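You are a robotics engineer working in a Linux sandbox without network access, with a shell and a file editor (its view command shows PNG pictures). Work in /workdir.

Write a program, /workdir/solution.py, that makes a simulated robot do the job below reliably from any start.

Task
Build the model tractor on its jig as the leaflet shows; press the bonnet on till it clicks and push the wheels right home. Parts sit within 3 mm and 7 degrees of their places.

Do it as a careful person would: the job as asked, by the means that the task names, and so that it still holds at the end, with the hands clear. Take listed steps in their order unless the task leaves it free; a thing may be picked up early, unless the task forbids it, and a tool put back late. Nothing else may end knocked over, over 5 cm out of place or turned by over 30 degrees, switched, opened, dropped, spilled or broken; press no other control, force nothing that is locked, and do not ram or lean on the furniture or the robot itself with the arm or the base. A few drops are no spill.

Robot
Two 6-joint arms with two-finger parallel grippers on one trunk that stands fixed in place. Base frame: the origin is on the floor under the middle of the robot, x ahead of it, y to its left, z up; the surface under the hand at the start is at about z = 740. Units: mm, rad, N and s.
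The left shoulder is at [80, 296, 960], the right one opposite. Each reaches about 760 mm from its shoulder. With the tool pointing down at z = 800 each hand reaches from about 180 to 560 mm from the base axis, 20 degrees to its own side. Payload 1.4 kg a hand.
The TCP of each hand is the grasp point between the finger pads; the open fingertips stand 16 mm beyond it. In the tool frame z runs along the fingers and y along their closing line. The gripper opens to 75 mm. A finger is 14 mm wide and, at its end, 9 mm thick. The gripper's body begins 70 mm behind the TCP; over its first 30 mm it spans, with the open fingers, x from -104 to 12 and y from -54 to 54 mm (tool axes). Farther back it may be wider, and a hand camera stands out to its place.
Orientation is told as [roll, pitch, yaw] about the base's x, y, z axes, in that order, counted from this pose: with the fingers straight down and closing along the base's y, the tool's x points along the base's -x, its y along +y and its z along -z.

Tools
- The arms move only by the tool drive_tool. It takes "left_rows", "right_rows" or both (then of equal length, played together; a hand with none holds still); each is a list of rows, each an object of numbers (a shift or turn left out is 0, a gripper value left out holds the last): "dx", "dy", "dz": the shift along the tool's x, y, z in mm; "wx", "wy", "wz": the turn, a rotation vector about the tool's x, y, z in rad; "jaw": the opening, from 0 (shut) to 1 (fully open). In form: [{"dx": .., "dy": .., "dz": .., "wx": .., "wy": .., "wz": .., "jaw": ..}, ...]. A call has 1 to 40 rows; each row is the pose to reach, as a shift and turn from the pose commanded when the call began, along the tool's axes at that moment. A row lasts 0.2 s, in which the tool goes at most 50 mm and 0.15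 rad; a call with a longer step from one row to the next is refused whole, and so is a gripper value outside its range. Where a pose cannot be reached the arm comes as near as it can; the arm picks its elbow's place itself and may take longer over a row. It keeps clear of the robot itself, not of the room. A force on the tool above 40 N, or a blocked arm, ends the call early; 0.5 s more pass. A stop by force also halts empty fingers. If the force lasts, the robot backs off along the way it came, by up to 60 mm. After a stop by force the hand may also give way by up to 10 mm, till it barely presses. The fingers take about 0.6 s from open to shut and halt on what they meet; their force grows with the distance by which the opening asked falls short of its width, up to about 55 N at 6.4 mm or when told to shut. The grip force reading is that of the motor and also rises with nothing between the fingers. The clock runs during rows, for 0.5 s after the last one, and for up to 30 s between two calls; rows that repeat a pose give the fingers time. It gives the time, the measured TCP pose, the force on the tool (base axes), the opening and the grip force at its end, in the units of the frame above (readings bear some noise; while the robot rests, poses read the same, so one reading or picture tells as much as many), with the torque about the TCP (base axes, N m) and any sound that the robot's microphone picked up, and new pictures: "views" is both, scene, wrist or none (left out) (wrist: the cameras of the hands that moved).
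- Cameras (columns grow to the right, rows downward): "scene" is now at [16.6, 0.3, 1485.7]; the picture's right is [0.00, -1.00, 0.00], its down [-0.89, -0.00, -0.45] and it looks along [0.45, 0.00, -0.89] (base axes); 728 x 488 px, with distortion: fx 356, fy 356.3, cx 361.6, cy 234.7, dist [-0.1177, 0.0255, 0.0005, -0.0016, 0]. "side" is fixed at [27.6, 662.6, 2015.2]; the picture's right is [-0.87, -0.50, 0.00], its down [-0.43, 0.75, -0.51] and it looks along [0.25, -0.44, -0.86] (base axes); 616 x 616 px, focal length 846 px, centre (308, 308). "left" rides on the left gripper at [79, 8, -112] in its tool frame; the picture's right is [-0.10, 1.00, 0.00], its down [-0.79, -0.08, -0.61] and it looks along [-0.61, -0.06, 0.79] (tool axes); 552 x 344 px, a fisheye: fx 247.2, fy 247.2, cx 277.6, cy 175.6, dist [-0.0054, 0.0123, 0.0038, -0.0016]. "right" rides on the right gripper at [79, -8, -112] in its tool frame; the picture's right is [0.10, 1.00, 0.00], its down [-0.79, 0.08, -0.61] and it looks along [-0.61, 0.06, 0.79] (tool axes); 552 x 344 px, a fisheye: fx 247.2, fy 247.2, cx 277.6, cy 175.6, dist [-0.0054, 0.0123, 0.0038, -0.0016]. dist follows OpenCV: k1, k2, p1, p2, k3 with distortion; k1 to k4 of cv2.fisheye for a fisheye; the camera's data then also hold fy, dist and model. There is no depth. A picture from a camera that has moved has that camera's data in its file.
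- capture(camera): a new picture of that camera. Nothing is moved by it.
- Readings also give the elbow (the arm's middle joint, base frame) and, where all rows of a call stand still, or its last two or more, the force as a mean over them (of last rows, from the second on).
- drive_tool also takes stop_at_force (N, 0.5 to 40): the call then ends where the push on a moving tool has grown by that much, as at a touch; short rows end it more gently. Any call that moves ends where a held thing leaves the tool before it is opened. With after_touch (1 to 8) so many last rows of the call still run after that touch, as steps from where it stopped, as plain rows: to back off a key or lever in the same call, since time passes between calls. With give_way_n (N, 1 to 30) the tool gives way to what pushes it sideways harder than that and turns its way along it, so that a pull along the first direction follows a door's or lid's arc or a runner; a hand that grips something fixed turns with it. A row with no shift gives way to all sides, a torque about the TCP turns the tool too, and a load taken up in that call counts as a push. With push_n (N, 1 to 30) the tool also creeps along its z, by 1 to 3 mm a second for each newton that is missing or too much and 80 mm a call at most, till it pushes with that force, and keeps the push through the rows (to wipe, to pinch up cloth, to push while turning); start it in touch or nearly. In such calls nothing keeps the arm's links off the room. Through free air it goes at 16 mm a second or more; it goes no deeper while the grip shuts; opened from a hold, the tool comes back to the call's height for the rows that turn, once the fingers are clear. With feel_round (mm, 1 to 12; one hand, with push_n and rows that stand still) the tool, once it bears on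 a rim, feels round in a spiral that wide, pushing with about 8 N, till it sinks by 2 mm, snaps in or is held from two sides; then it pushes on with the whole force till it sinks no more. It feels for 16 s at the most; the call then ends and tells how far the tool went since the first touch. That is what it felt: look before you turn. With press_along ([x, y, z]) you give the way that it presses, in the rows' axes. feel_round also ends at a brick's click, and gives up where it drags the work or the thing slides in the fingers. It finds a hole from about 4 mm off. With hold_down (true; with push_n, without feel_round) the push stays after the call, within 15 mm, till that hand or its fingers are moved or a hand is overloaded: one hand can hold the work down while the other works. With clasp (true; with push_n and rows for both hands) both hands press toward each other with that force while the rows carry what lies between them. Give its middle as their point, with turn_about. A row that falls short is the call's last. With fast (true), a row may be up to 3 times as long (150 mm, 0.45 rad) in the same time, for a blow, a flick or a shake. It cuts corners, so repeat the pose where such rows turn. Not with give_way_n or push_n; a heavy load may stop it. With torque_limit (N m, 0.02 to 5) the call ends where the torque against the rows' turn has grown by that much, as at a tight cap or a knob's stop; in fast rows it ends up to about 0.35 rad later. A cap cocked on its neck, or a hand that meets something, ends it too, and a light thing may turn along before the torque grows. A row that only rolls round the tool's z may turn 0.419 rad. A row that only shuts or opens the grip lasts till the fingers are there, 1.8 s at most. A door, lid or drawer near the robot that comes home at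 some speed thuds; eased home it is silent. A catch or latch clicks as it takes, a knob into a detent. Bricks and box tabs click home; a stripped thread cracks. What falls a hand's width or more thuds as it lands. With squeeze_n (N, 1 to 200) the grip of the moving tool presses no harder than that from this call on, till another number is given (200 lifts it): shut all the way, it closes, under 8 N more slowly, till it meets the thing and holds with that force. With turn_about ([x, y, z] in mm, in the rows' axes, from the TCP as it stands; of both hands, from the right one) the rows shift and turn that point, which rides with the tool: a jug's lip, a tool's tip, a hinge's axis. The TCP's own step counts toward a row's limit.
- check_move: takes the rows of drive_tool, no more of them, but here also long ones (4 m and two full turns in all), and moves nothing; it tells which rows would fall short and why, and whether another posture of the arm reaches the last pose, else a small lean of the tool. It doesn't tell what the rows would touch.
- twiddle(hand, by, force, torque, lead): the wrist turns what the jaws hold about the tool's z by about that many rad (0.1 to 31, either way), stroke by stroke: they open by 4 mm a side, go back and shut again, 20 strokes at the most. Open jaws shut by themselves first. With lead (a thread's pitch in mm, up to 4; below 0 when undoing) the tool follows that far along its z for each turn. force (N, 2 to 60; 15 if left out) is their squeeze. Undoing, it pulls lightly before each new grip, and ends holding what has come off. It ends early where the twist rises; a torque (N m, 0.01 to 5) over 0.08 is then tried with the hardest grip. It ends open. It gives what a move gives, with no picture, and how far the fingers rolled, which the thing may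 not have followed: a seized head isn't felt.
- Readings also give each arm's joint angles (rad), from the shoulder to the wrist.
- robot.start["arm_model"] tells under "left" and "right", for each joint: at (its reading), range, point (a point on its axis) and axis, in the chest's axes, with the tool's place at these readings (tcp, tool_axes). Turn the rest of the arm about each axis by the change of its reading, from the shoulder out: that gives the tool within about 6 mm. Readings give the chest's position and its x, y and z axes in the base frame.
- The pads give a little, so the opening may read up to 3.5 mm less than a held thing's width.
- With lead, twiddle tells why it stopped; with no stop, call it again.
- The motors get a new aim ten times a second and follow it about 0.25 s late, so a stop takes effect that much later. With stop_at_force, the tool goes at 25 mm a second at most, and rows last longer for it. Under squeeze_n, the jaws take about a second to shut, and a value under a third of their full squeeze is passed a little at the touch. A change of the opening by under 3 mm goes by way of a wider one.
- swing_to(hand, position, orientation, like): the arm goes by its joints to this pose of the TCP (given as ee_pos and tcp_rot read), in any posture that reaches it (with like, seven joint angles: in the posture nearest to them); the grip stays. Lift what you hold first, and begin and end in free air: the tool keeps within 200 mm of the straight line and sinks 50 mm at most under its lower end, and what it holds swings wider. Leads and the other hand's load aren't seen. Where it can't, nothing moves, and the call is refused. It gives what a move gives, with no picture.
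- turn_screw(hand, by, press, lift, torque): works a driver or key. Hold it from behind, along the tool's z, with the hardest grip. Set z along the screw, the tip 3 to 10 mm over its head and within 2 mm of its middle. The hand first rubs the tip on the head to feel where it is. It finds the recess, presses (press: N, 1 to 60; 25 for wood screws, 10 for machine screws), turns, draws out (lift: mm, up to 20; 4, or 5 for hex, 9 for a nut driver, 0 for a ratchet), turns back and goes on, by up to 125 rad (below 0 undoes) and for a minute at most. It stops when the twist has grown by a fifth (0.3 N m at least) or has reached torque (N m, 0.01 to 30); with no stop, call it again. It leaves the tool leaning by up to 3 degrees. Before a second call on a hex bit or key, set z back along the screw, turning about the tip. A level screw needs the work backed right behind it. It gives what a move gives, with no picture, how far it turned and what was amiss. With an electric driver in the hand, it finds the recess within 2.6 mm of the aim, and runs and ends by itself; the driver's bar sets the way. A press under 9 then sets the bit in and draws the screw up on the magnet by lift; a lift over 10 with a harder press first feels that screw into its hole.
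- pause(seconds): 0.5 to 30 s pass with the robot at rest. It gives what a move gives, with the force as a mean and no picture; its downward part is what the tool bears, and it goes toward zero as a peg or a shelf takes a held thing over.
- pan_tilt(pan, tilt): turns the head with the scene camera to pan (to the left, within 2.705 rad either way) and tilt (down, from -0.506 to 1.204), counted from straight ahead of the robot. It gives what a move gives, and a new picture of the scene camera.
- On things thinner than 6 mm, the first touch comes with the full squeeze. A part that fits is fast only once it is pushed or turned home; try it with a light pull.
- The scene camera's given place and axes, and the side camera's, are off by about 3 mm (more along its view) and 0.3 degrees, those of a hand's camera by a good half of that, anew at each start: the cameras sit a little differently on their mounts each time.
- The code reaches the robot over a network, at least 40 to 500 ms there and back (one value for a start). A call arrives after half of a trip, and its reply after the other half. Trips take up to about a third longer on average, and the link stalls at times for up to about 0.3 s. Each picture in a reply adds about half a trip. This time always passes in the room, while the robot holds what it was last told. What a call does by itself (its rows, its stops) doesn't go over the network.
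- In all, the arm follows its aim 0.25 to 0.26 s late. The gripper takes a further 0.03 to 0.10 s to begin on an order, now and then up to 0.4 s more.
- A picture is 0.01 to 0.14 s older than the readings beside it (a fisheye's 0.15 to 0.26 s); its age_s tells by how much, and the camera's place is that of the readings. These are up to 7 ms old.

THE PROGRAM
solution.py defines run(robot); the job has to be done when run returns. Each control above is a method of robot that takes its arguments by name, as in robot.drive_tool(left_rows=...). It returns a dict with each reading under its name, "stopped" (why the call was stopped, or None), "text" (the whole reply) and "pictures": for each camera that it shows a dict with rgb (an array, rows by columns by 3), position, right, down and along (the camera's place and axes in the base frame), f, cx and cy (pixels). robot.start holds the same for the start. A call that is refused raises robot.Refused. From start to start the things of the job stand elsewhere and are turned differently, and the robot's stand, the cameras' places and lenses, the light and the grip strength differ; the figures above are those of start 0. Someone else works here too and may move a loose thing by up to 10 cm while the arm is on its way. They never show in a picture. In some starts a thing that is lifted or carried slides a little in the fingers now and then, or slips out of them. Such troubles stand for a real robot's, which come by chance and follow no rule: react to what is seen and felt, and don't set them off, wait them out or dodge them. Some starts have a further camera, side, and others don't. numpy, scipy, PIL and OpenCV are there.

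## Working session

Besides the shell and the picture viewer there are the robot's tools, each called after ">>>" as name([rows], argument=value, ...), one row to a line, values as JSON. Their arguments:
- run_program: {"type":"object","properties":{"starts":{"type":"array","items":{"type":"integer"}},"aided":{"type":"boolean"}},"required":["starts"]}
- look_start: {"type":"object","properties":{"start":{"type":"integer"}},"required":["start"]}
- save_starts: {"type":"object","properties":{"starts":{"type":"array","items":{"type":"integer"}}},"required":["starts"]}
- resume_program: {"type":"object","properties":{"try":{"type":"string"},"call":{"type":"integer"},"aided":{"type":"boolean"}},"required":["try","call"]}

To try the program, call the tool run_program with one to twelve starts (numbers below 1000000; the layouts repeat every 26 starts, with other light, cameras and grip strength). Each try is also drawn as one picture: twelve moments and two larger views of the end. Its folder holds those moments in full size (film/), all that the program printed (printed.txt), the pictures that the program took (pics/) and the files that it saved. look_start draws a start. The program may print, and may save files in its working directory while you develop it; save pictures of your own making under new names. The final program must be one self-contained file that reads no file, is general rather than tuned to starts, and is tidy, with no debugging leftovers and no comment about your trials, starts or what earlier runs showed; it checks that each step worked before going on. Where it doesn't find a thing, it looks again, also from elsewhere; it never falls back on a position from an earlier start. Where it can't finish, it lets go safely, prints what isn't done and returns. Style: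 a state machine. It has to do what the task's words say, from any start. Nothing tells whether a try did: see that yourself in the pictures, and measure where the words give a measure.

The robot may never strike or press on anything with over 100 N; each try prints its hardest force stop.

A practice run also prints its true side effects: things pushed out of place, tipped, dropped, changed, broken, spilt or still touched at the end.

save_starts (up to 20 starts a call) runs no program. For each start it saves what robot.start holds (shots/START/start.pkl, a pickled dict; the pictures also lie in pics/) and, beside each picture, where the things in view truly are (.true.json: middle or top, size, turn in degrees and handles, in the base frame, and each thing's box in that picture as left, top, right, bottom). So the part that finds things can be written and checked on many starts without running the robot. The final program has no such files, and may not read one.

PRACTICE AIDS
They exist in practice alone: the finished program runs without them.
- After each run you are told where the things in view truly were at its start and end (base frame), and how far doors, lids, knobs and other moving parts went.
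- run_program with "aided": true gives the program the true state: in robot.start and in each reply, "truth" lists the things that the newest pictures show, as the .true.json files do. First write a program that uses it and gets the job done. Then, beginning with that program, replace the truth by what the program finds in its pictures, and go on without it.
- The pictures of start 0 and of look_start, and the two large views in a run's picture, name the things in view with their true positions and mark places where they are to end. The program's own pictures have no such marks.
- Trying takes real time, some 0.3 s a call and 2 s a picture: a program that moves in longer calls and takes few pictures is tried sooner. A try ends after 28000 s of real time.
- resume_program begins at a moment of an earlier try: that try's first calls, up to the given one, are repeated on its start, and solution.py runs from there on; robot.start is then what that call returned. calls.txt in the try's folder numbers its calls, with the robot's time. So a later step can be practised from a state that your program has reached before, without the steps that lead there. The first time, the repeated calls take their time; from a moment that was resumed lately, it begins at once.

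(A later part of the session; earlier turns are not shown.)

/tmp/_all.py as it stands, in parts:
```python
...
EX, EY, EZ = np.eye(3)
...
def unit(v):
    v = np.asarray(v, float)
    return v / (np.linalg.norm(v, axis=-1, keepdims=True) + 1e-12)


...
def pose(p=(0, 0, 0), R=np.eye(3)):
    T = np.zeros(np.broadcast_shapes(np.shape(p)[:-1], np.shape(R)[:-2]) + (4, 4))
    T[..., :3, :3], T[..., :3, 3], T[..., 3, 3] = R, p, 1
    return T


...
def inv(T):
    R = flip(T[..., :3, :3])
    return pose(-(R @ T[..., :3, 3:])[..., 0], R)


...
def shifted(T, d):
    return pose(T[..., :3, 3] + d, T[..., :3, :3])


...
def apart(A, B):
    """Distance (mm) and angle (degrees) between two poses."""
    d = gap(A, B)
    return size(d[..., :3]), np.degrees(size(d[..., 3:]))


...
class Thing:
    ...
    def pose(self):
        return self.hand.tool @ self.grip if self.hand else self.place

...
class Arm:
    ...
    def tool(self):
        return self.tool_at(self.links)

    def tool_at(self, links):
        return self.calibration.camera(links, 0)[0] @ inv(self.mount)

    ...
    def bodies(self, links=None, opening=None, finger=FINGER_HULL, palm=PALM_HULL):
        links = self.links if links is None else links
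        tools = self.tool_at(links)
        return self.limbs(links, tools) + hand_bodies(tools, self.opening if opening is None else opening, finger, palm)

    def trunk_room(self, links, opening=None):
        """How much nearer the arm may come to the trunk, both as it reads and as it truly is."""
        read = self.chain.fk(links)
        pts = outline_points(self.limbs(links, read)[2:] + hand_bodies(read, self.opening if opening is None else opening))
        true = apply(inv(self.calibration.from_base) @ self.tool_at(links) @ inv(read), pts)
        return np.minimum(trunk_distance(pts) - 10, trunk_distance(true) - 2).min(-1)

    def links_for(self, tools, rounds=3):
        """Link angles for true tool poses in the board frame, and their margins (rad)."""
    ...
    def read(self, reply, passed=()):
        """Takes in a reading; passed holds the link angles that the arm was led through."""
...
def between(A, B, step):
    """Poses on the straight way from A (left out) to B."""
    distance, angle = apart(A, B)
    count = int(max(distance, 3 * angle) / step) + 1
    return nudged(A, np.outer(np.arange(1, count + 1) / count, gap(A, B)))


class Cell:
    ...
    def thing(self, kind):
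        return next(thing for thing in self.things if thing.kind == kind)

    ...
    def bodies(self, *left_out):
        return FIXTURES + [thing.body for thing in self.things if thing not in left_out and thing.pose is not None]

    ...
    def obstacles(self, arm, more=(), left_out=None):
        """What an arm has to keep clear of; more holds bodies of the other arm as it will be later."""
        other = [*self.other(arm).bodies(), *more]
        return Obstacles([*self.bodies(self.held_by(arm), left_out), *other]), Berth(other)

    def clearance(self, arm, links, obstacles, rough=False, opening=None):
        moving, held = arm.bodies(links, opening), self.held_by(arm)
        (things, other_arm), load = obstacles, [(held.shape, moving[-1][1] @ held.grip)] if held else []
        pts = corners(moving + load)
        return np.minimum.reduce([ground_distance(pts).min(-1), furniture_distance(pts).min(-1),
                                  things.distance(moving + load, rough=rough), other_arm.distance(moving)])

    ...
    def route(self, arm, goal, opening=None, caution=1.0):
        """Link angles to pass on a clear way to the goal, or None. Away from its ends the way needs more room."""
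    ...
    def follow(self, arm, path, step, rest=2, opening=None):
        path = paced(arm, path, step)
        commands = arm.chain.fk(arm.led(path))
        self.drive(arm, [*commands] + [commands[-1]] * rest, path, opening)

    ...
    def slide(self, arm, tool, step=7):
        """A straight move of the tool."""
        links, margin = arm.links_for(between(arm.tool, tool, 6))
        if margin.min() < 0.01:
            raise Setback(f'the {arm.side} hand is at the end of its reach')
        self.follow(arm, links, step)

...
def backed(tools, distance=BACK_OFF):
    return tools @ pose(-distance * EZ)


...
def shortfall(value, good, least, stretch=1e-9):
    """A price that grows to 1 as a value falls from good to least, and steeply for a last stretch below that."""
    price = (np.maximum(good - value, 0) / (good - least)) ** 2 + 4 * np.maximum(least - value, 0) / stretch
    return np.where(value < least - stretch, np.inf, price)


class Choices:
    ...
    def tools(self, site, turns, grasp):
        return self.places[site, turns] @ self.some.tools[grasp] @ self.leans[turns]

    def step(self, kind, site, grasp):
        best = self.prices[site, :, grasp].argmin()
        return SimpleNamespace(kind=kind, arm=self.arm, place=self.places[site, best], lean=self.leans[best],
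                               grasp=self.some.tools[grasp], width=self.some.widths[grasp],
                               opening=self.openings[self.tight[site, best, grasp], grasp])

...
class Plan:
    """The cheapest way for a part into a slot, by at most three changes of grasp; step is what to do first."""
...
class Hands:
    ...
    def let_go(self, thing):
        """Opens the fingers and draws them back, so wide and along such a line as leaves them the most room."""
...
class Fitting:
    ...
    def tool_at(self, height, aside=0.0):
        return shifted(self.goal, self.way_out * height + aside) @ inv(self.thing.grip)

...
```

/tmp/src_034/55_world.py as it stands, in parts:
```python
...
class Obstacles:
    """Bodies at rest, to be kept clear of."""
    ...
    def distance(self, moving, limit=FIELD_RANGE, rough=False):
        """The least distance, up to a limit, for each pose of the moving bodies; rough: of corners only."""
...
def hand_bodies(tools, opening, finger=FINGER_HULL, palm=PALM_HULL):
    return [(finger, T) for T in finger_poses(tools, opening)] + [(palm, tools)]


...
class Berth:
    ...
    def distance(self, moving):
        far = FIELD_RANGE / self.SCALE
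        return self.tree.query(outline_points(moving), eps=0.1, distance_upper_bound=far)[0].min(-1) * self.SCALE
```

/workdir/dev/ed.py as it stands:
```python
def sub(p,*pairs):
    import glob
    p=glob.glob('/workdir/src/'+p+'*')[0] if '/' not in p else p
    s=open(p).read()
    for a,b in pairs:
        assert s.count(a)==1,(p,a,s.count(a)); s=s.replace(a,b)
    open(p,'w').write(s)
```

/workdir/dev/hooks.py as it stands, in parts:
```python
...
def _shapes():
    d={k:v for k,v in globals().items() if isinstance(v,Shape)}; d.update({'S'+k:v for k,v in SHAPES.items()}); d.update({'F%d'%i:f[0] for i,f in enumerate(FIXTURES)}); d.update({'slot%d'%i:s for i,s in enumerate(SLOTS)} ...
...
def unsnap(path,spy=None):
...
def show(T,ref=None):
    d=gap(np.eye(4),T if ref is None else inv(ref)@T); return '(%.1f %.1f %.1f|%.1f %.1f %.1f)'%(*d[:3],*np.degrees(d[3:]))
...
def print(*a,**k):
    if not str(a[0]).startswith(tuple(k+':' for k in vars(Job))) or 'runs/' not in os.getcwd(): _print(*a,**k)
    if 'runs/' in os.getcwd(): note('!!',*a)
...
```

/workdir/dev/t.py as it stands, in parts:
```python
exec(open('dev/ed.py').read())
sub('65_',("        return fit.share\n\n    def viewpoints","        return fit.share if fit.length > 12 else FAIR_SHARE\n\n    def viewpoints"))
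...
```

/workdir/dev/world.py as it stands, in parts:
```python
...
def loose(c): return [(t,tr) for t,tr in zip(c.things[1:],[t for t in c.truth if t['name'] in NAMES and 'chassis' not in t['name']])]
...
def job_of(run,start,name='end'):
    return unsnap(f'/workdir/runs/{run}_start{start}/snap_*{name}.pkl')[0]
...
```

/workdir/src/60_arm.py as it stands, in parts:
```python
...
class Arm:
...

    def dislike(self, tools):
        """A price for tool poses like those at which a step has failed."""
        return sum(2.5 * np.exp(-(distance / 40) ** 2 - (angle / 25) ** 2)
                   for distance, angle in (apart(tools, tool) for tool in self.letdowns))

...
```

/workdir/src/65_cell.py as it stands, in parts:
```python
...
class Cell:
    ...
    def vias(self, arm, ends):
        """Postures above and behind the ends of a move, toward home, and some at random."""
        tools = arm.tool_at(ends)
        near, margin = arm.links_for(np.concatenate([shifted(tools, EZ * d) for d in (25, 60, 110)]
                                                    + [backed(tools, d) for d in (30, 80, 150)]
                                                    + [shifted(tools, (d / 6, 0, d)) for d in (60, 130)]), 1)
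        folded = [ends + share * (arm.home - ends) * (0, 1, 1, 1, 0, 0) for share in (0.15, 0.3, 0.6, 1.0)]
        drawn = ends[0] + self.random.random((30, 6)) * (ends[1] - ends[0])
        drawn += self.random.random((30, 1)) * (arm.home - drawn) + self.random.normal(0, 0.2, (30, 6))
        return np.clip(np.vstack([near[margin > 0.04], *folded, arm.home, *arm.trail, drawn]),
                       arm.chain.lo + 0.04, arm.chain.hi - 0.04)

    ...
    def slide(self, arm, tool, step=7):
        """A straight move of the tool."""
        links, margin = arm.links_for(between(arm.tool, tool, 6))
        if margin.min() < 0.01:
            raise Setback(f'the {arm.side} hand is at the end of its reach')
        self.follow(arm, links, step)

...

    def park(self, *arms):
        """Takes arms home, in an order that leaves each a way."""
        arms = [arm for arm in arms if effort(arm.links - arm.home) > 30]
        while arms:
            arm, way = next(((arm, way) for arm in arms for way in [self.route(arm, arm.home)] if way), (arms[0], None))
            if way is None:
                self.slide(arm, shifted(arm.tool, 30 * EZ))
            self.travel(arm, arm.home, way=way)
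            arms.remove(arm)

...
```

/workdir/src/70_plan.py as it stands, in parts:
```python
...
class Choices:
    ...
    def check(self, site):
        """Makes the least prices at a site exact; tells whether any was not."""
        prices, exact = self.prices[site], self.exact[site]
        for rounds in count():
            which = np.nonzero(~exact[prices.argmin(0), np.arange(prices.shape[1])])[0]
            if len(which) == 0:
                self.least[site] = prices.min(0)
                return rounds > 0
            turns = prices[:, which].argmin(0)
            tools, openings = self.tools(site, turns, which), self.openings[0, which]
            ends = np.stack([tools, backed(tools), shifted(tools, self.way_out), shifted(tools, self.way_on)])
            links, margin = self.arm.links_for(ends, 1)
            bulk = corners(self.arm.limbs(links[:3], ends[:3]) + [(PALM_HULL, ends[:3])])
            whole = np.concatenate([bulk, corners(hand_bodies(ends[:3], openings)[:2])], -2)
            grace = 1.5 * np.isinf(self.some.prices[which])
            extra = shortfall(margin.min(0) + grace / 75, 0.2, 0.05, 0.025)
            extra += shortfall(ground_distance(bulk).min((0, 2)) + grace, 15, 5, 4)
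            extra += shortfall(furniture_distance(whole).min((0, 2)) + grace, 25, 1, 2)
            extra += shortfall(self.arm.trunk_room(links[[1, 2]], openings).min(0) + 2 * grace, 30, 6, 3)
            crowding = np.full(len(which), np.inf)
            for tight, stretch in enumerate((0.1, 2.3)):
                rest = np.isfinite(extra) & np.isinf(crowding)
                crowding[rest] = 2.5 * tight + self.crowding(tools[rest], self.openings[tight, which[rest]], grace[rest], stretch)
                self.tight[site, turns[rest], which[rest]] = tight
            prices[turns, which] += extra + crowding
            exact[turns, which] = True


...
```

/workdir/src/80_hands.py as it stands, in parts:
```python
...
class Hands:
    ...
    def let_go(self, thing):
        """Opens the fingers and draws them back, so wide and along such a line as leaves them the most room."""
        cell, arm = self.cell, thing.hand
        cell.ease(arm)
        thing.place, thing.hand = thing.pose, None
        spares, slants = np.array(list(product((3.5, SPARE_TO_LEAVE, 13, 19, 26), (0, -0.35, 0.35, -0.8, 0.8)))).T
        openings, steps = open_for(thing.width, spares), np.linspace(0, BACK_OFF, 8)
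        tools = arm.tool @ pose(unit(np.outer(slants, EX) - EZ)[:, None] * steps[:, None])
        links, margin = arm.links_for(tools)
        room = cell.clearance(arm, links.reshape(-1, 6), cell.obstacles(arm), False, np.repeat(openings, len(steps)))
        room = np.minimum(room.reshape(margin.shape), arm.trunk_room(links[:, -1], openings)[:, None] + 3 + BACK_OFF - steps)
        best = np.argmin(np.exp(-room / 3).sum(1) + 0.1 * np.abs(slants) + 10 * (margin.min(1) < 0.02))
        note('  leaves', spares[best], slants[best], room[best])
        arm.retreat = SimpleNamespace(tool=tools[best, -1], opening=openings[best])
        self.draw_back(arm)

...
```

```bash
cd /workdir && for r in 033 034 037; do for d in runs/${r}_start*; do awk -v d=$d '/^\[[0-9]+\] release front wheel/{n=$0; getline; print d, n, $0}' $d/log.txt; done; done | cut -c6-170
```

```text
033_start11 [546] release front wheel, right   leaves 19.0 -0.35 [ 2.9  8.1  9.2 10.1 11.9 14.5 18.1 21.7]
033_start11 [599] release front wheel, left   leaves 8.0 -0.35 [ 2.9  3.6  3.6  5.4 10.4 13.3 17.5 22. ]
033_start12 [530] release front wheel, right   leaves 26.0 -0.8 [ 3.6  6.7 11.7 12.5 12.9 14.  15.1 16.4]
033_start12 [574] release front wheel, left   leaves 26.0 0.0 [ 6.7 11.6 12.5 12.6 14.1 15.4 16.  12.4]
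033_start13 [838] release front wheel, right   leaves 13.0 -0.8 [ 2.5  4.   5.9  7.2 11.1 14.1 18.6 22. ]
033_start13 [888] release front wheel, left   leaves 26.0 0.0 [ 6.9 11.5 12.8 14.4 17.  20.5 22.  22. ]
033_start14 [467] release front wheel, right   leaves 8.0 0.0 [ 3.2  3.8  3.8  7.1 10.5 14.4 15.  17.8]
033_start14 [511] release front wheel, left   leaves 26.0 0.0 [ 5.9 10.4 12.7 14.1 16.3 17.3 18.2 12.2]
033_start25 [684] release front wheel, right   leaves 8.0 -0.35 [ 3.2  3.8  3.8  6.2 10.2 14.7 17.3 21.1]
033_start25 [734] release front wheel, left   leaves 26.0 0.0 [ 7.4 12.  12.6 14.  16.4 19.8 20.5 20.5]
033_start4 [563] release front wheel, right   leaves 26.0 -0.35 [ 6.8  8.9 11.  11.  11.7 13.  14.1 15.6]
033_start4 [617] release front wheel, left   leaves 8.0 0.0 [ 3.3  3.6  3.7  6.5 11.4 12.7 13.2 16. ]
033_start5 [520] release front wheel, right   leaves 8.0 -0.8 [ 3.7  3.7  3.7  4.8  1.3 -0.2  1.7  4.7]
033_start5 [558] release front wheel, left   leaves 26.0 0.0 [ 5.8 10.4 12.6 12.7 14.4 17.2 18.1 12.1]
033_start7 [601] release front wheel, right   leaves 26.0 -0.35 [ 8.2 11.9 12.8 14.1 15.4 16.5 17.9 19.1]
033_start7 [645] release front wheel, left   leaves 26.0 0.0 [ 5.4 10.4 12.7 13.8 16.  19.3 16.1 10.1]
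033_start9 [585] release front wheel, right   leaves 8.0 0.0 [ 3.3  3.8  3.8  6.6 10.2 13.  13.7 16.7]
033_start9 [635] release front wheel, left   leaves 26.0 0.0 [ 6.9 11.8 12.7 14.3 16.  17.1 15.6  9.6]
034_start104 [534] release front wheel, right   leaves 8.0 0.0 [ 2.7  3.7  3.7  6.1  9.  13.4 13.7 15.9]
034_start104 [588] release front wheel, left   leaves 26.0 0.0 [ 6.  10.9 12.9 14.7 17.6 21.  22.  16.9]
034_start105 [566] release front wheel, right   leaves 8.0 -0.35 [ 2.8  3.1  3.7  3.8  7.  11.5 16.2 19.5]
034_start105 [620] release front wheel, left   leaves 26.0 0.0 [ 7.2 12.1 12.7 14.3 16.9 20.4 21.8 22. ]
034_start106 [747] release front wheel, right   leaves 8.0 -0.8 [3.6 3.6 3.8 4.9 2.  0.3 2.8 6.4]
034_start106 [789] release front wheel, left   leaves 26.0 0.0 [ 5.9 10.4 12.7 12.9 14.8 17.7 19.4 20.2]
034_start119 [571] release front wheel, right   leaves 8.0 -0.35 [ 3.4  3.8  4.7  6.8 10.7 15.4 19.8 22. ]
034_start119 [617] release front wheel, left   leaves 26.0 0.0 [ 4.9  9.8 12.7 13.8 16.  19.3 22.  22. ]
034_start120 [1208] release front wheel, right   leaves 13.0 -0.8 [-0.3  4.3  5.9  6.2  7.3 11.5 13.9 17.4]
034_start120 [1235] release front wheel, right   leaves 13.0 -0.35 [ 1.2  6.2  6.2  6.8  8.3 10.9 14.4 18.1]
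034_start120 [1289] release front wheel, left   leaves 26.0 0.0 [ 4.8  9.7 12.6 12.8 14.5 17.3 19.2 20.7]
034_start121 [619] release front wheel, right   leaves 8.0 -0.8 [ 1.9  2.7  3.8  3.9  7.2 10.7 13.4 17.5]
034_start121 [661] release front wheel, left   leaves 26.0 0.0 [ 7.3 12.1 12.6 12.6 14.1 16.5 20.2 22. ]
034_start122 [668] release front wheel, right   leaves 8.0 -0.35 [-1.3  1.6  3.3  4.   5.9  8.5 11.9 16. ]
034_start122 [694] release front wheel, right   leaves 13.0 -0.35 [ 2.   5.6  5.6  6.8  8.9 11.5 15.2 17.5]
034_start122 [739] release front wheel, left   leaves 26.0 0.0 [ 6.4 11.1 12.8 14.5 17.4 20.8 22.  22. ]
034_start124 [556] release front wheel, right   leaves 8.0 0.0 [ 2.5  3.7  4.7  7.1  9.7 13.4 13.3 13.4]
034_start124 [602] release front wheel, left   leaves 13.0 -0.35 [ 1.5  3.5  5.5  7.5  9.4 11.5 13.6 17.3]
034_start125 [488] release front wheel, right   leaves 26.0 -0.35 [ 9.8 11.9 11.9 12.3 13.5 14.7 16.1 17.3]
034_start125 [555] release front wheel, left   leaves 8.0 0.0 [ 2.2  3.2  3.2  5.7  8.8 12.  13.4 15.6]
034_start126 [520] release front wheel, right   leaves 8.0 -0.35 [ 2.1  3.2  3.6  5.4  9.1 12.1 16.3 21.2]
034_start126 [574] release front wheel, left   leaves 26.0 0.0 [ 4.7  9.7 12.6 13.8 16.1 19.5 22.  16.8]
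037_start159 [515] release front wheel, right   leaves 26.0 0.0 [10.1 12.4 12.4 13.3 14.6 15.7 17.  17.5]
037_start159 [577] release front wheel, left   leaves 3.5 0.35 [-3.1 -1.8 -0.5  3.   8.7 12.4 16.  20.5]
037_start159 [600] release front wheel, left   leaves 3.5 0.35 [-3.6 -2.3  0.3  4.7  9.8 11.6 15.3 20.1]
037_start162 [589] release front wheel, right   leaves 8.0 0.0 [ 1.3  2.3  3.5  6.   8.7  8.8 10.9 15. ]
037_start162 [639] release front wheel, left   leaves 26.0 0.0 [ 5.3  9.7 12.9 14.8 16.4 15.1 14.1 13.4]
037_start164 [495] release front wheel, right   leaves 13.0 -0.8 [ 2.   6.1  6.2  6.2  7.7  8.7 12.1 15.7]
037_start164 [547] release front wheel, left   leaves 8.0 0.0 [ 2.3  3.5  3.5  6.4  9.1 13.3 14.  17.1]
037_start167 [710] release front wheel, right   leaves 13.0 -0.35 [ 3.2  6.2  6.2  7.   8.9 11.5 15.2 18.9]
037_start167 [764] release front wheel, left   leaves 8.0 0.0 [ 2.7  3.7  3.7  6.4  9.9 13.8 14.3 17. ]
037_start169 [529] release front wheel, right   leaves 8.0 -0.8 [ 1.5  2.1  3.8  3.9  5.4 10.1 12.8 16.9]
037_start169 [577] release front wheel, left   leaves 26.0 0.0 [ 6.8 11.8 12.7 14.1 16.4 17.5 18.1 19.1]
037_start171 [691] release front wheel, right   leaves 3.5 -0.8 [ 1.2  1.5  1.7  1.7  5.1  9.9 12.6 16.7]
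037_start171 [741] release front wheel, left   leaves 26.0 0.0 [ 6.5 11.5 12.7 13.1 15.  18.2 21.8 22. ]
037_start172 [550] release front wheel, right   leaves 8.0 -0.8 [ 2.8  3.8  3.8  6.6 11.4 14.4 18.7 22. ]
037_start172 [599] release front wheel, left   leaves 26.0 0.0 [ 8.4 12.6 12.6 14.2 16.7 20.1 22.  22. ]
037_start174 [680] release front wheel, right   leaves 19.0 -0.8 [ 3.2  6.5  9.  10.1 11.7 14.1 17.6 21.5]
037_start174 [736] release front wheel, left   leaves 26.0 0.0 [ 6.4 11.2 12.7 13.9 16.3 19.7 22.  22. ]
037_start175 [869] release front wheel, right   leaves 26.0 -0.35 [ 8.9 11.9 11.9 12.2 13.3 14.6 16.  17.2]
037_start175 [930] release front wheel, left   leaves 26.0 0.0 [ 5.7 10.4 12.4 13.3 15.4 18.4 20.3 19.7]
```

```bash
cd /workdir && cat > /tmp/t2.py <<'E'
exec(open('/workdir/dev/world.py').read())
np.set_printoptions(precision=2)
for name in ('0543_insert','0549_enter','0565_push_home','0577_release'):
    job=unsnap(f'/workdir/runs/037_start159/snap_{name}.pkl')[0]; c=job.cell; th=job.part; a=th.hand
    planned=job.step.place@inv(th.grip)
    bon=c.thing('bonnet')
    def rooms(T,op): return [float(np.round(Obstacles([b]).distance(hand_bodies(T[None],op),12.0)[0],1)) for b in (bon.body,c.chassis.body,c.thing('radiator').body)]
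    print(name,'tool',show(a.tool),'planned',show(planned),planned[:3,2],planned[:3,0],'room',rooms(a.tool,a.opening),rooms(planned,a.opening),rooms(planned,19.9),'grip',show(th.grip),a.opening, 'bonnet', show(bon.pose))
E
OMP_NUM_THREADS=1 timeout 200 python3 /tmp/t2.py; sed -n '/^class Obstacles/,/^class Berth/p' src/55_world.py; cat src/55_world.py | head -60
```

```text
0543_insert tool (133.4 -110.6 49.9|91.3 93.1 -52.5) planned (-40.6 90.8 47.5|90.4 91.1 -51.9) [ 0.01 -0.86 -0.5 ] [-0.    0.5  -0.86] room [12.0, 12.0, 12.0] [-1.3, 2.8, 5.6] [-5.1, 2.1, 2.2] grip (2.7 -0.2 26.0|119.5 -119.4 -15.9) 12.3 bonnet (-0.3 44.8 71.8|-0.2 0.8 0.7)
0549_enter tool (-83.3 93.9 41.8|90.8 92.4 -51.9) planned (-40.6 90.8 47.4|90.1 91.1 -52.2) [ 0.01 -0.87 -0.5 ] [-0.01  0.5  -0.87] room [12.0, 12.0, 12.0] [-1.7, 2.6, 5.2] [-5.4, 2.0, 1.9] grip (2.7 -0.3 25.9|119.5 -119.0 -16.1) 12.3 bonnet (-0.5 45.1 71.5|-0.3 0.7 0.6)
0565_push_home tool (-51.7 91.9 47.0|90.9 90.2 -52.5) planned (-40.4 91.0 47.4|90.3 90.8 -52.3) [ 0.01 -0.87 -0.5 ] [-0.    0.5  -0.87] room [10.1, 4.9, 12.0] [-0.6, 2.5, 6.3] [-4.3, 2.5, 2.7] grip (2.6 -0.3 26.1|119.2 -119.2 -15.9) 12.3 bonnet (0.4 45.2 71.6|-0.3 0.9 0.3)
0577_release tool (-39.4 92.6 47.0|90.9 91.1 -52.8) planned (-40.5 91.1 47.4|90.4 90.7 -52.3) [ 0.   -0.87 -0.5 ] [-0.    0.5  -0.87] room [-2.1, 3.1, 4.8] [-0.7, 2.5, 6.3] [-4.3, 2.5, 2.6] grip (2.6 -0.2 26.2|119.1 -119.2 -15.9) 12.5 bonnet (0.2 45.7 71.6|-0.4 0.8 0.1)
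class Obstacles:
    """Bodies at rest, to be kept clear of."""

    def __init__(self, bodies):
        self.shapes = [shape for shape, _ in bodies]
        self.inverses = inv(np.array([T for _, T in bodies]))
        self.middles = np.array([apply(T, shape.middle) for shape, T in bodies])
        self.lo, self.hi, self.radii = (np.array([getattr(shape, key) for shape in self.shapes])[:, None]
                                        for key in ('lo', 'hi', 'radius'))

    def distance(self, moving, limit=FIELD_RANGE, rough=False):
        """The least distance, up to a limit, for each pose of the moving bodies; rough: of corners only."""
        least = np.full(len(moving[0][1]), limit)
        for shape, poses in moving:
            middles = apply(self.inverses, apply(poses, shape.middle))
            near = size(np.maximum(np.maximum(self.lo - middles, middles - self.hi), 0)) < shape.radius + limit
            if near.any():
                near &= shape.outside(apply(inv(poses), self.middles)).T < self.radii + limit
            for i in np.nonzero(near.any(1))[0]:
                other, close = self.shapes[i], np.nonzero(near[i] & (least > -2))[0]
                ours, theirs = (shape.corners, other.corners) if rough else (shape.skin, other.skin)
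                for first in range(0, len(close), 200):
                    some = close[first:first + 200]
                    there = self.inverses[i] @ poses[some]
                    least[some] = np.minimum.reduce([least[some], other.nearness(there, ours, limit),
                                                     shape.nearness(inv(there), theirs, limit)])
        return least


def hand_bodies(tools, opening, finger=FINGER_HULL, palm=PALM_HULL):
    return [(finger, T) for T in finger_poses(tools, opening)] + [(palm, tools)]


def corners(bodies):
    return np.concatenate([apply(T, shape.corners) for shape, T in bodies], -2)


def outline_points(bodies):
    return np.concatenate([apply(T, shape.sparse_skin) for shape, T in bodies], -2)


class Berth:
# ----------------------------------------------------------------------------------------------
# The things of the job, and the room that they leave to the arms
# ----------------------------------------------------------------------------------------------
class Thing:
    """A part: at a place of its own, or held by a hand (then grip is its pose in the tool's frame)."""

    def __init__(self, kind, place=None):
        self.kind, self.shape, self.place = kind, SHAPES[kind], place
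        self.hand = self.grip = self.first_grip = self.width = self.slot = self.overview = None
        self.examined = False

    @property
    def pose(self):
        return self.hand.tool @ self.grip if self.hand else self.place

    @property
    def body(self):
        return self.shape, self.pose

    @property
    def middle(self):
        return apply(self.pose, self.shape.middle)

    def hold(self, hand, grip, width):
        self.hand, self.grip, self.first_grip, self.width, self.overview = hand, grip, grip, width, None

    def drop(self):
        print(f'the {self.kind} has left the {self.hand.side} hand')
        self.place, self.hand, self.examined = self.pose, None, False

    def forget(self):
        self.place = self.hand = self.grip = self.slot = None
        self.examined = False


def ground_distance(pts):
    return np.minimum(pts[..., 2] - TABLE_Z, np.maximum(beyond_mat(pts) - 2, pts[..., 2]))


def furniture_distance(pts):
    """From the leaflet, which stands behind the board, and from the wall."""
    x, y, z = np.moveaxis(pts, -1, 0)
    return np.minimum(np.maximum(np.maximum(217 + 0.344 * z - 0.94 * x, np.abs(y) - 212), z - 255), y - SIDE_WALL)


def trunk_distance(pts):
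    """From the robot's own deck and the stands of its arms, for points in the base frame."""
    beyond = np.abs(pts) - (160, 420, 870)
    deck = size(np.maximum(beyond, 0)) + np.minimum(beyond.max(-1), 0)
    return np.minimum(deck, np.maximum(np.hypot(pts[..., 0] - 60, np.abs(pts[..., 1]) - 300) - 70, pts[..., 2] - 1000))


class Obstacles:
    """Bodies at rest, to be kept clear of."""

    def __init__(self, bodies):
        self.shapes = [shape for shape, _ in bodies]
        self.inverses = inv(np.array([T for _, T in bodies]))
        self.middles = np.array([apply(T, shape.middle) for shape, T in bodies])
        self.lo, self.hi, self.radii = (np.array([getattr(shape, key) for shape in self.shapes])[:, None]
```

```bash
cd /workdir && cat > /tmp/t3.py <<'E'
exec(open('/workdir/dev/world.py').read())
import collections
D=collections.defaultdict(list)
for f in sorted(glob.glob('/workdir/runs/03[347]_start*/snap_*_insert.pkl')):
    try:
        class U(pickle.Unpickler):
            sh=_shapes()
            def persistent_load(self,k):
                if k[0]=='robot': return None
                if k[0]=='class': return globals()[k[1]]
                if k[0]=='shape': return self.sh[k[1]]
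                return None
        job=U(open(f,'rb')).load()[0]
    except Exception as e: print(f,e); continue
    c=job.cell; th=job.part; a=th.hand; T=job.step.place@inv(th.grip)
    r=Obstacles(c.bodies(th)).distance(hand_bodies(T[None],th.width),12.0)[0]
    D[job.todo[0].name].append((round(float(r),1),int(job.step.opening-job.step.width<5 and job.step.opening<74),th.width,f.split('/')[3][:3]+':'+f.split('start')[1].split('/')[0]))
for k,v in D.items():
    v.sort(); print(k,len(v),'tight',sum(x[1] for x in v),v[:6])
E
OMP_NUM_THREADS=1 timeout 500 python3 /tmp/t3.py
```

```text
radiator 31 tight 0 [(7.2, 0, np.float64(23.8), '034:126'), (9.5, 0, np.float64(23.8), '034:119'), (9.7, 0, np.float64(23.8), '033:9'), (9.7, 0, np.float64(23.8), '037:167'), (9.9, 0, np.float64(23.8), '034:124'), (10.6, 0, np.float64(23.8), '033:4')]
engine 37 tight 0 [(-4.2, 0, np.float64(21.8), '037:167'), (-3.3, 0, np.float64(21.8), '037:175'), (-3.2, 0, np.float64(21.8), '037:175'), (-0.9, 0, np.float64(21.8), '037:167'), (-0.7, 0, np.float64(21.8), '033:25'), (-0.3, 0, np.float64(21.8), '034:126')]
bonnet 35 tight 0 [(4.3, 0, np.float64(36.2), '033:8'), (4.6, 0, np.float64(36.2), '037:181'), (5.9, 0, np.float64(36.2), '034:121'), (6.1, 0, np.float64(36.2), '037:171'), (6.6, 0, np.float64(36.2), '033:8'), (6.8, 0, np.float64(36.2), '033:14')]
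exhaust 30 tight 0 [(4.7, 0, np.float64(11.6), '037:162'), (5.0, 0, np.float64(11.6), '037:172'), (5.1, 0, np.float64(11.6), '033:9'), (5.1, 0, np.float64(11.6), '034:122'), (5.2, 0, np.float64(11.6), '037:159'), (5.4, 0, np.float64(11.6), '037:181')]
seat 32 tight 0 [(1.3, 0, np.float64(27.1), '033:5'), (4.0, 0, np.float64(27.1), '033:25'), (4.2, 0, np.float64(27.1), '033:25'), (4.2, 0, np.float64(27.1), '033:9'), (4.2, 0, np.float64(27.1), '037:159'), (4.2, 0, np.float64(27.1), '037:175')]
steering wheel 30 tight 0 [(2.0, 0, np.float64(33.8), '034:119'), (5.6, 0, np.float64(33.8), '034:125'), (5.7, 0, np.float64(33.8), '033:13'), (5.8, 0, np.float64(33.8), '037:162'), (6.4, 0, np.float64(33.8), '037:159'), (6.6, 0, np.float64(33.8), '034:121')]
mudguard, right 40 tight 3 [(-0.3, 0, np.float64(63.8), '034:104'), (-0.2, 0, np.float64(63.8), '034:120'), (0.2, 0, np.float64(63.8), '033:12'), (0.5, 0, np.float64(63.8), '034:125'), (0.5, 1, np.float64(18.4), '034:120'), (0.7, 0, np.float64(18.4), '033:7')]
mudguard, left 40 tight 3 [(0.3, 0, np.float64(63.8), '034:106'), (0.4, 1, np.float64(18.4), '037:167'), (0.7, 0, np.float64(18.4), '037:169'), (1.1, 0, np.float64(18.4), '034:120'), (1.1, 0, np.float64(18.4), '034:126'), (1.2, 0, np.float64(63.8), '033:7')]
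front wheel, right 32 tight 0 [(0.1, 0, np.float64(11.9), '034:120'), (0.3, 0, np.float64(47.0), '033:4'), (1.5, 0, np.float64(11.9), '037:171'), (1.6, 0, np.float64(11.9), '037:169'), (1.6, 0, np.float64(47.0), '037:174'), (1.7, 0, np.float64(47.0), '033:12')]
front wheel, left 28 tight 1 [(-1.2, 1, np.float64(11.9), '037:159'), (2.3, 0, np.float64(11.9), '034:124'), (3.0, 0, np.float64(47.0), '037:162'), (3.4, 0, np.float64(11.9), '033:4'), (3.5, 0, np.float64(47.0), '037:174'), (3.8, 0, np.float64(47.0), '034:119')]
rear wheel, right 29 tight 0 [(0.6, 0, np.float64(20.5), '033:11'), (0.8, 0, np.float64(20.5), '037:162'), (0.9, 0, np.float64(20.5), '034:124'), (2.3, 0, np.float64(20.5), '037:167'), (2.6, 0, np.float64(20.5), '034:121'), (3.6, 0, np.float64(20.5), '033:5')]
rear wheel, left 29 tight 0 [(1.0, 0, np.float64(20.5), '033:9'), (1.1, 0, np.float64(20.5), '034:126'), (1.2, 0, np.float64(20.5), '037:164'), (1.5, 0, np.float64(20.5), '034:104'), (1.9, 0, np.float64(20.5), '037:162'), (2.3, 0, np.float64(20.5), '034:121')]
```

```bash
cd /workdir && cat > /tmp/t3.py <<'E'
exec(open('/workdir/dev/world.py').read())
import collections
D=collections.defaultdict(list)
def quick(f):
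    class U(pickle.Unpickler):
        sh=_shapes()
        def persistent_load(self,k):
            if k[0]=='class': return globals()[k[1]]
            if k[0]=='shape': return self.sh[k[1]]
    return U(open(f,'rb')).load()[0]
names={id(v):k for k,v in _shapes().items()}
for f in sorted(glob.glob('/workdir/runs/03[347]_start*/snap_*_insert.pkl')):
    job=quick(f)
    c=job.cell; th=job.part; a=th.hand; T=job.step.place@inv(th.grip)
    bs=c.bodies(th)
    r=Obstacles(bs).distance(hand_bodies(T[None],th.width),12.0)[0]
    if r>1.2: continue
    rs=[Obstacles([b]).distance(hand_bodies(T[None],th.width),12.0)[0] for b in bs]; ro=Obstacles(bs).distance(hand_bodies(T[None],job.step.opening),12.0)[0]
    call=int(f.split('snap_')[1][:4]); log=open(os.path.dirname(f)+'/log.txt').read(); part=log[log.index(f'[{call}] insert'):]; import re
    part=part[:min([m.start() for m in re.finditer(r'\] (tick_off|recover)',part)][:1] or [3000])]
    print(f.split('/')[3][:3]+':'+f.split('start')[1].split('/')[0],call,job.todo[0].name,th.width,'closed %.1f open %.1f'%(r,ro),names[id(bs[int(np.argmin(rs))][0])],np.round(T[:3,2],2),'pecks',part.count('peck'),re.findall('!!.*',part))
E
OMP_NUM_THREADS=1 timeout 500 python3 /tmp/t3.py | sort -k3,4 
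```

```text
033:11 96 engine 21.8 closed -0.2 open 2.6 Sradiator [-0.  -0.2 -1. ] pecks 1 []
033:13 104 engine 21.8 closed 0.7 open 0.7 Schassis [-0.  -0.5 -0.9] pecks 0 ['!! enter: the engine is not in the hand as it should be']
033:13 126 engine 21.8 closed 0.3 open 0.3 Schassis [-0.  -0.5 -0.9] pecks 2 ['!! enter: the engine is not in the hand as it should be']
033:25 130 engine 21.8 closed -0.7 open 3.2 Sradiator [ 0. -0. -1.] pecks 1 []
034:126 99 engine 21.8 closed -0.3 open 3.5 Sradiator [ 0. -0. -1.] pecks 1 []
037:167 123 engine 21.8 closed -4.2 open -0.3 Schassis [ 0.   0.2 -1. ] pecks 0 ['!! enter: the left hand was short of its aim']
037:167 144 engine 21.8 closed -0.9 open 3.2 Sradiator [-0.  -0.2 -1. ] pecks 4 []
037:167 98 engine 21.8 closed -0.3 open 3.6 Sradiator [-0.  -0.2 -1. ] pecks 1 ['!! enter: the engine does not go in']
037:175 100 engine 21.8 closed -3.2 open 0.7 Schassis [ 0.  -0.2 -1. ] pecks 10 ['!! enter: the engine does not go in']
037:175 197 engine 21.8 closed -3.3 open -1.0 Schassis [-0.  -0.2 -1. ] pecks 10 ['!! enter: the engine does not go in']
033:4 496 front wheel, right 47.0 closed 0.3 open 0.3 Sbonnet [ 0.2  0.3 -0.9] pecks 0 ['!! enter: the right hand is at the end of its reach']
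034:120 1174 front wheel, right 11.9 closed 0.1 open 0.1 Schassis [-0.  -0.5 -0.9] pecks 1 ['!! the front wheel is not right home']
037:159 543 front wheel, left 11.9 closed -1.2 open -1.6 Sbonnet [ 0.  -0.9 -0.5] pecks 2 ['!! the front wheel is not right home']
033:7 517 mudguard, left 63.8 closed 1.2 open 1.2 Ssteering wheel [ 0.6 -0.  -0.8] pecks 1 []
034:106 673 mudguard, left 63.8 closed 0.3 open 0.3 Ssteering wheel [ 0.7 -0.  -0.8] pecks 1 []
034:120 793 mudguard, left 18.4 closed 1.1 open -1.0 Ssteering wheel [ 0.  -0.8 -0.7] pecks 0 ['!! insert: the chassis is not where it was']
034:126 450 mudguard, left 18.4 closed 1.1 open -0.7 Sseat [ 0.   0.3 -1. ] pecks 1 []
037:167 638 mudguard, left 18.4 closed 0.4 open 0.0 Sseat [-0.   0.4 -0.9] pecks 1 []
037:169 446 mudguard, left 18.4 closed 0.7 open -0.8 Ssteering wheel [ 0.   0.1 -1. ] pecks 1 []
033:12 367 mudguard, right 63.8 closed 0.2 open 0.2 Ssteering wheel [ 0.3  0.  -0.9] pecks 1 []
033:7 436 mudguard, right 18.4 closed 0.7 open -0.3 Sseat [-0.   0.1 -1. ] pecks 1 []
034:104 371 mudguard, right 63.8 closed -0.3 open -0.3 Ssteering wheel [ 0.3  0.  -0.9] pecks 1 []
034:106 477 mudguard, right 18.4 closed 1.1 open 0.6 Sseat [ 0.  -0.6 -0.8] pecks 1 []
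034:120 585 mudguard, right 18.4 closed 0.5 open 0.1 Sseat [ 0.   0.6 -0.8] pecks 0 ['!! insert: the chassis is not where it was']
034:120 699 mudguard, right 63.8 closed 0.9 open 0.9 Ssteering wheel [ 0.6 -0.  -0.8] pecks 0 ['!! enter: the left hand is at the end of its reach']
034:120 718 mudguard, right 63.8 closed -0.2 open -0.2 Ssteering wheel [ 0.6  0.  -0.8] pecks 0 ['!! enter: the left hand is at the end of its reach', '!! SKIP mudguard, right', '!! the mudguard has left the left hand', '!! take: the left hand was stopped in row 20 (left hand): the held thing left the tool; the commanded pose is now the measured one']
034:125 353 mudguard, right 63.8 closed 0.5 open 0.5 Ssteering wheel [ 0.3  0.  -0.9] pecks 1 []
033:11 625 rear wheel, right 20.5 closed 0.6 open 0.7 Smudguard [ 0.   0.9 -0.4] pecks 1 []
033:9 713 rear wheel, left 20.5 closed 1.0 open 1.2 Smudguard [ 0.   0.9 -0.4] pecks 1 []
034:124 630 rear wheel, right 20.5 closed 0.9 open 0.9 Smudguard [ 0.   0.9 -0.4] pecks 2 []
034:126 652 rear wheel, left 20.5 closed 1.1 open 1.2 Smudguard [ 0.   0.9 -0.4] pecks 1 []
037:162 666 rear wheel, right 20.5 closed 0.8 open 0.8 Smudguard [ 0.   0.9 -0.4] pecks 1 []
```

```bash
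cd /workdir && python3 - <<'E'
exec(open('dev/ed.py').read())
sub('70_',("""            crowding = np.full(len(which), np.inf)
""","""            rest, crowding = np.isfinite(extra), np.full(len(which), np.inf)
            room = self.obstacles.distance(hand_bodies(tools[rest], self.some.widths[which[rest]]), 3.0)
            extra[rest] += 2 * shortfall(room + grace[rest] / 2, 3.0, 0.3, 2.0)
"""))
sub('60_',("""    def dislike(self, tools):""",'''    def links_along(self, tools):
        """Link angles for the poses of a move; with a joint at its end, the tool turns rather than leave its way."""
        reached = tools
        for _ in range(6):
            links, margin = self.links_for(pose(tools[..., :3, 3], reached[..., :3, :3]))
            if margin.min() > 0.015:
                break
            links = np.clip(links, self.chain.lo + 0.02, self.chain.hi - 0.02)
            reached = self.tool_at(links)
        return links

    def dislike(self, tools):'''))
sub('65_',("""        links, margin = arm.links_for(between(arm.tool, tool, 6))
        if margin.min() < 0.01:
""","""        links = arm.links_along(between(arm.tool, tool, 6))
        distance, angle = apart(arm.tool_at(links[-1]), tool)
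        if distance > 4 or angle > 8:
"""),
("near[margin > 0.04]","near[margin > -0.15]"),
("""    def park(self, *arms):""",'''    def back_away(self, arm):
        """A short straight move, mostly up and back, along the way that leaves the most room."""
        ways = unit(EZ - arm.tool[:3, 2] + self.random.normal(0, 0.8, (60, 3)))
        paths = arm.links_along(shifted(arm.tool, ways[:, None] * np.linspace(5, 40, 8)[:, None]))
        links = paths.reshape(-1, 6)
        room = np.minimum(self.clearance(arm, links, self.obstacles(arm)), arm.trunk_room(links) + 5)
        self.follow(arm, paths[np.exp(-room / 4).reshape(len(ways), -1).sum(1).argmin()], 7)

    def park(self, *arms):'''),
("self.slide(arm, shifted(arm.tool, 30 * EZ))","self.back_away(arm)"))
sub('80_',("""        links, margin = arm.links_for(tools)
""","""        links = arm.links_along(tools)
        distance, angle = apart(arm.tool_at(links[:, -1]), tools[:, -1])
"""),("room.reshape(margin.shape)","room.reshape(len(tools), -1)"),("10 * (margin.min(1) < 0.02))","distance + angle / 4)"))
E
cat > /tmp/t1.py <<'E'
exec(open('/workdir/dev/world.py').read())
np.set_printoptions(precision=2)
job=job_of('037',181,'end'); c=job.cell; a=c.arms[0]
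def fol(arm,path,step,**k):
    path=np.array(path); print('follow',show(arm.tool_at(path[-1]),arm.tool),'room',c.clearance(arm,path,c.obstacles(arm)),'j4',path[:,3]); 
c.follow=fol
t=time.time(); c.slide(a,backed(a.tool)); print(time.time()-t)
t=time.time(); c.back_away(a); print(time.time()-t)
for i in range(4): t=time.time(); w=c.route(a,a.home); print(w is not None and len(w),time.time()-t)
job=unsnap('/workdir/runs/037_start181/snap_0567_release.pkl')[0]; c=job.cell; a=c.arms[0]; c.follow=fol; c.drive=lambda *a,**k:None
t=time.time(); job.hands.let_go(job.part); print(time.time()-t)
for r,s,n in (('037',159,'0532_plan'),('037',167,'00*_plan'),('037',175,'00*_plan')):
    job=unsnap(f'/workdir/runs/{r}_start{s}/snap_{n}.pkl')[0]; t=time.time(); print(job.todo[0].name,job.part.hand is not None); p=Plan(job.cell,job.part,job.todo[0]); print(time.time()-t)
E
OMP_NUM_THREADS=1 timeout 400 python3 /tmp/t1.py
```

```text
follow (0.0 0.0 -42.0|-0.5 -0.0 2.5) room [ 6.85  9.94 10.39 12.46 16.19 20.86 22.  ] j4 [-1.5 -1.5 -1.5 -1.5 -1.5 -1.5 -1.5]
0.5980596542358398
follow (-13.2 -4.1 -37.5|-1.0 -0.0 4.6) room [ 6.19  8.89  9.93 11.15 13.87 17.62 21.9  22.  ] j4 [-1.5  -1.5  -1.5  -1.49 -1.49 -1.49 -1.48 -1.48]
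0.22839999198913574
False 1.9081988334655762
False 1.4691128730773926
False 1.081329584121704
False 1.0955805778503418
follow (13.9 0.0 -39.6|-0.0 -0.0 -0.0) room [-0.7  -0.89  2.6   7.01 11.57 16.18 20.76] j4 [-1.51 -1.51 -1.51 -1.51 -1.51 -1.51 -1.51]
0.19018864631652832
front wheel, left False
1.8471670150756836
engine True
0.2610044479370117
engine False
0.24660348892211914
```

```bash
cd /workdir && OMP_NUM_THREADS=1 timeout 400 python3 -u /tmp/t1.py | cat; for s in 167 171 174; do echo == $s; grep -n '!!\|heard\|SHORT' runs/037_start$s/log.txt | cut -c1-200; done
```

```text
follow (0.0 0.0 -42.0|-0.5 -0.0 2.5) room [ 6.85  9.94 10.39 12.46 16.19 20.86 22.  ] j4 [-1.5 -1.5 -1.5 -1.5 -1.5 -1.5 -1.5]
0.755225658416748
follow (-13.2 -4.1 -37.5|-1.0 -0.0 4.6) room [ 6.19  8.89  9.93 11.15 13.87 17.62 21.9  22.  ] j4 [-1.5  -1.5  -1.5  -1.49 -1.49 -1.49 -1.48 -1.48]
0.24153470993041992
False 1.4315941333770752
False 1.1188619136810303
False 1.1182551383972168
False 1.1621785163879395
  leaves 26.0 0.35 [ 3.93  8.5  10.98 10.6  11.5  13.8  17.43 15.38]
follow (13.9 0.0 -39.6|-0.0 -0.0 -0.0) room [-0.7  -0.89  2.6   7.01 11.57 16.18 20.76] j4 [-1.51 -1.51 -1.51 -1.51 -1.51 -1.51 -1.51]
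0.19312071800231934
front wheel, left False
  plan 16.2 take/left insert/left
  plan 15.2 take/right hand_over/right insert/left
  plan 15.2 take/right hand_over/right insert/left
2.2737221717834473
engine True
  plan 2.1 insert/left
0.3789517879486084
engine False
  plan 0.6 take/left insert/left
0.4442622661590576
== 167
51:!! enter: the engine does not go in
60:!! enter: the left hand was short of its aim
123:   >> 248 heard: snap
138:!! the bonnet is not right home
150:!! push_home: the right hand was stopped in row 15 (right hand): the arm was blocked; the commanded pose is now the measured one
163:!! the chassis hangs on the side of its jig
252:!! examine: the mudguard is not where it seemed to be
263:!! take: the right hand was short of its aim
461:!! the tractor is built
462:!! rss 287 cpu 226
== 171
20:!! examine: the radiator is not where it seemed to be
30:!! examine: the radiator is not where it seemed to be
40:!! examine: the radiator is not where it seemed to be
50:!! examine: the radiator is not where it seemed to be
125:   >> 295 heard: snap
442:!! the tractor is built
443:!! rss 315 cpu 234
== 174
86:   >> 168 heard: snap
215:!! take: the left hand does not get to its place
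246:!! enter: the mudguard has turned in the hand
313:!! enter: the left hand is at the end of its reach
322:!! enter: the left hand is at the end of its reach
331:!! hand_over: the front wheel is not in the hand as it should be
548:!! the tractor is built
549:!! rss 301 cpu 270
```

```bash
cd /workdir && cat > /tmp/t1.py <<'E'
exec(open('/workdir/dev/world.py').read())
np.set_printoptions(precision=2)
job=unsnap(f'/workdir/runs/037_start159/snap_0532_plan.pkl')[0]; c=job.cell
p=Plan(job.cell,job.part,job.todo[0]); th=job.part
for a,f in enumerate(p.fits):
    pr=f.least[0]+p.some.prices
    for g in np.argsort(pr)[:14]:
        if np.isfinite(pr[g]):
            st=f.step('insert',0,g); T=st.place@st.grasp; ob=Obstacles(c.bodies(th)); l,m=c.arms[a].links_for(T)
            print(a,g,'%.1f'%pr[g],'entry',p.entry[:,g],st.width,st.opening,T[:3,3],T[:3,2],T[:3,0],'room',ob.distance(hand_bodies(T[None],st.width)),ob.distance(hand_bodies(T[None],st.opening)),'m %.2f'%m,'trunk',c.arms[a].trunk_room(l[None]))
print([ (t.kind,t.place[:3,3]) for t in c.loose()])
E
OMP_NUM_THREADS=1 timeout 400 python3 -u /tmp/t1.py | cat; grep -h -A3 'plan' runs/03[347]_start{11,164,125,124}/log.txt | grep -B1 'take front' | grep plan
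```

```text
  plan 16.2 take/left insert/left
  plan 15.2 take/right hand_over/right insert/left
  plan 15.2 take/right hand_over/right insert/left
0 190 12.0 entry [inf 0.6] 11.9 12.9 [-40.73  93.47  44.81] [ 0.   -0.91 -0.42] [-0.    0.42 -0.91] room [-0.2] [-0.69] m 0.58 trunk [78.69]
0 195 12.0 entry [inf 0.6] 11.9 12.9 [-40.73  93.47  44.81] [ 0.   -0.91 -0.42] [-0.    0.42 -0.91] room [-0.2] [-0.69] m 0.58 trunk [78.69]
0 178 14.6 entry [inf 0.6] 11.9 12.9 [-40.71  87.6   50.66] [ 0.   -0.91 -0.42] [-0.    0.42 -0.91] room [-0.82] [-1.3] m 0.59 trunk [77.88]
0 207 14.6 entry [inf 0.6] 11.9 12.9 [-40.71  87.6   50.66] [ 0.   -0.91 -0.42] [-0.    0.42 -0.91] room [-0.82] [-1.3] m 0.59 trunk [77.88]
0 198 15.9 entry [1.74 0.6 ] 11.9 12.9 [-40.74  94.63  41.81] [ 0.   -0.87 -0.5 ] [-0.    0.5  -0.87] room [-1.07] [-1.56] m 0.63 trunk [79.79]
0 187 15.9 entry [1.74 0.6 ] 11.9 12.9 [-40.74  94.63  41.81] [ 0.   -0.87 -0.5 ] [-0.    0.5  -0.87] room [-1.07] [-1.56] m 0.63 trunk [79.79]
0 186 15.9 entry [0.83 0.6 ] 11.9 12.9 [-40.72  90.48  48.97] [ 0.   -0.87 -0.5 ] [-0.    0.5  -0.87] room [-1.06] [-1.55] m 0.64 trunk [77.95]
0 199 15.9 entry [0.83 0.6 ] 11.9 12.9 [-40.72  90.48  48.97] [ 0.   -0.87 -0.5 ] [-0.    0.5  -0.87] room [-1.06] [-1.55] m 0.64 trunk [77.95]
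[('rear wheel', array([ -80., -190.,   41.])), ('rear wheel', array([  20., -250.,   41.])), ('front wheel', array([ 135.39, -134.86,   23.64]))]
  plan 0.4 take/left insert/left
  plan 1.0 take/left insert/left
  plan 0.6 take/right insert/right
  plan 0.9 take/left insert/left
  plan 0.4 take/right insert/right
  plan 4.1 take/right hand_over/right insert/left
  plan 0.9 take/left insert/left
  plan 1.0 take/left insert/left
```

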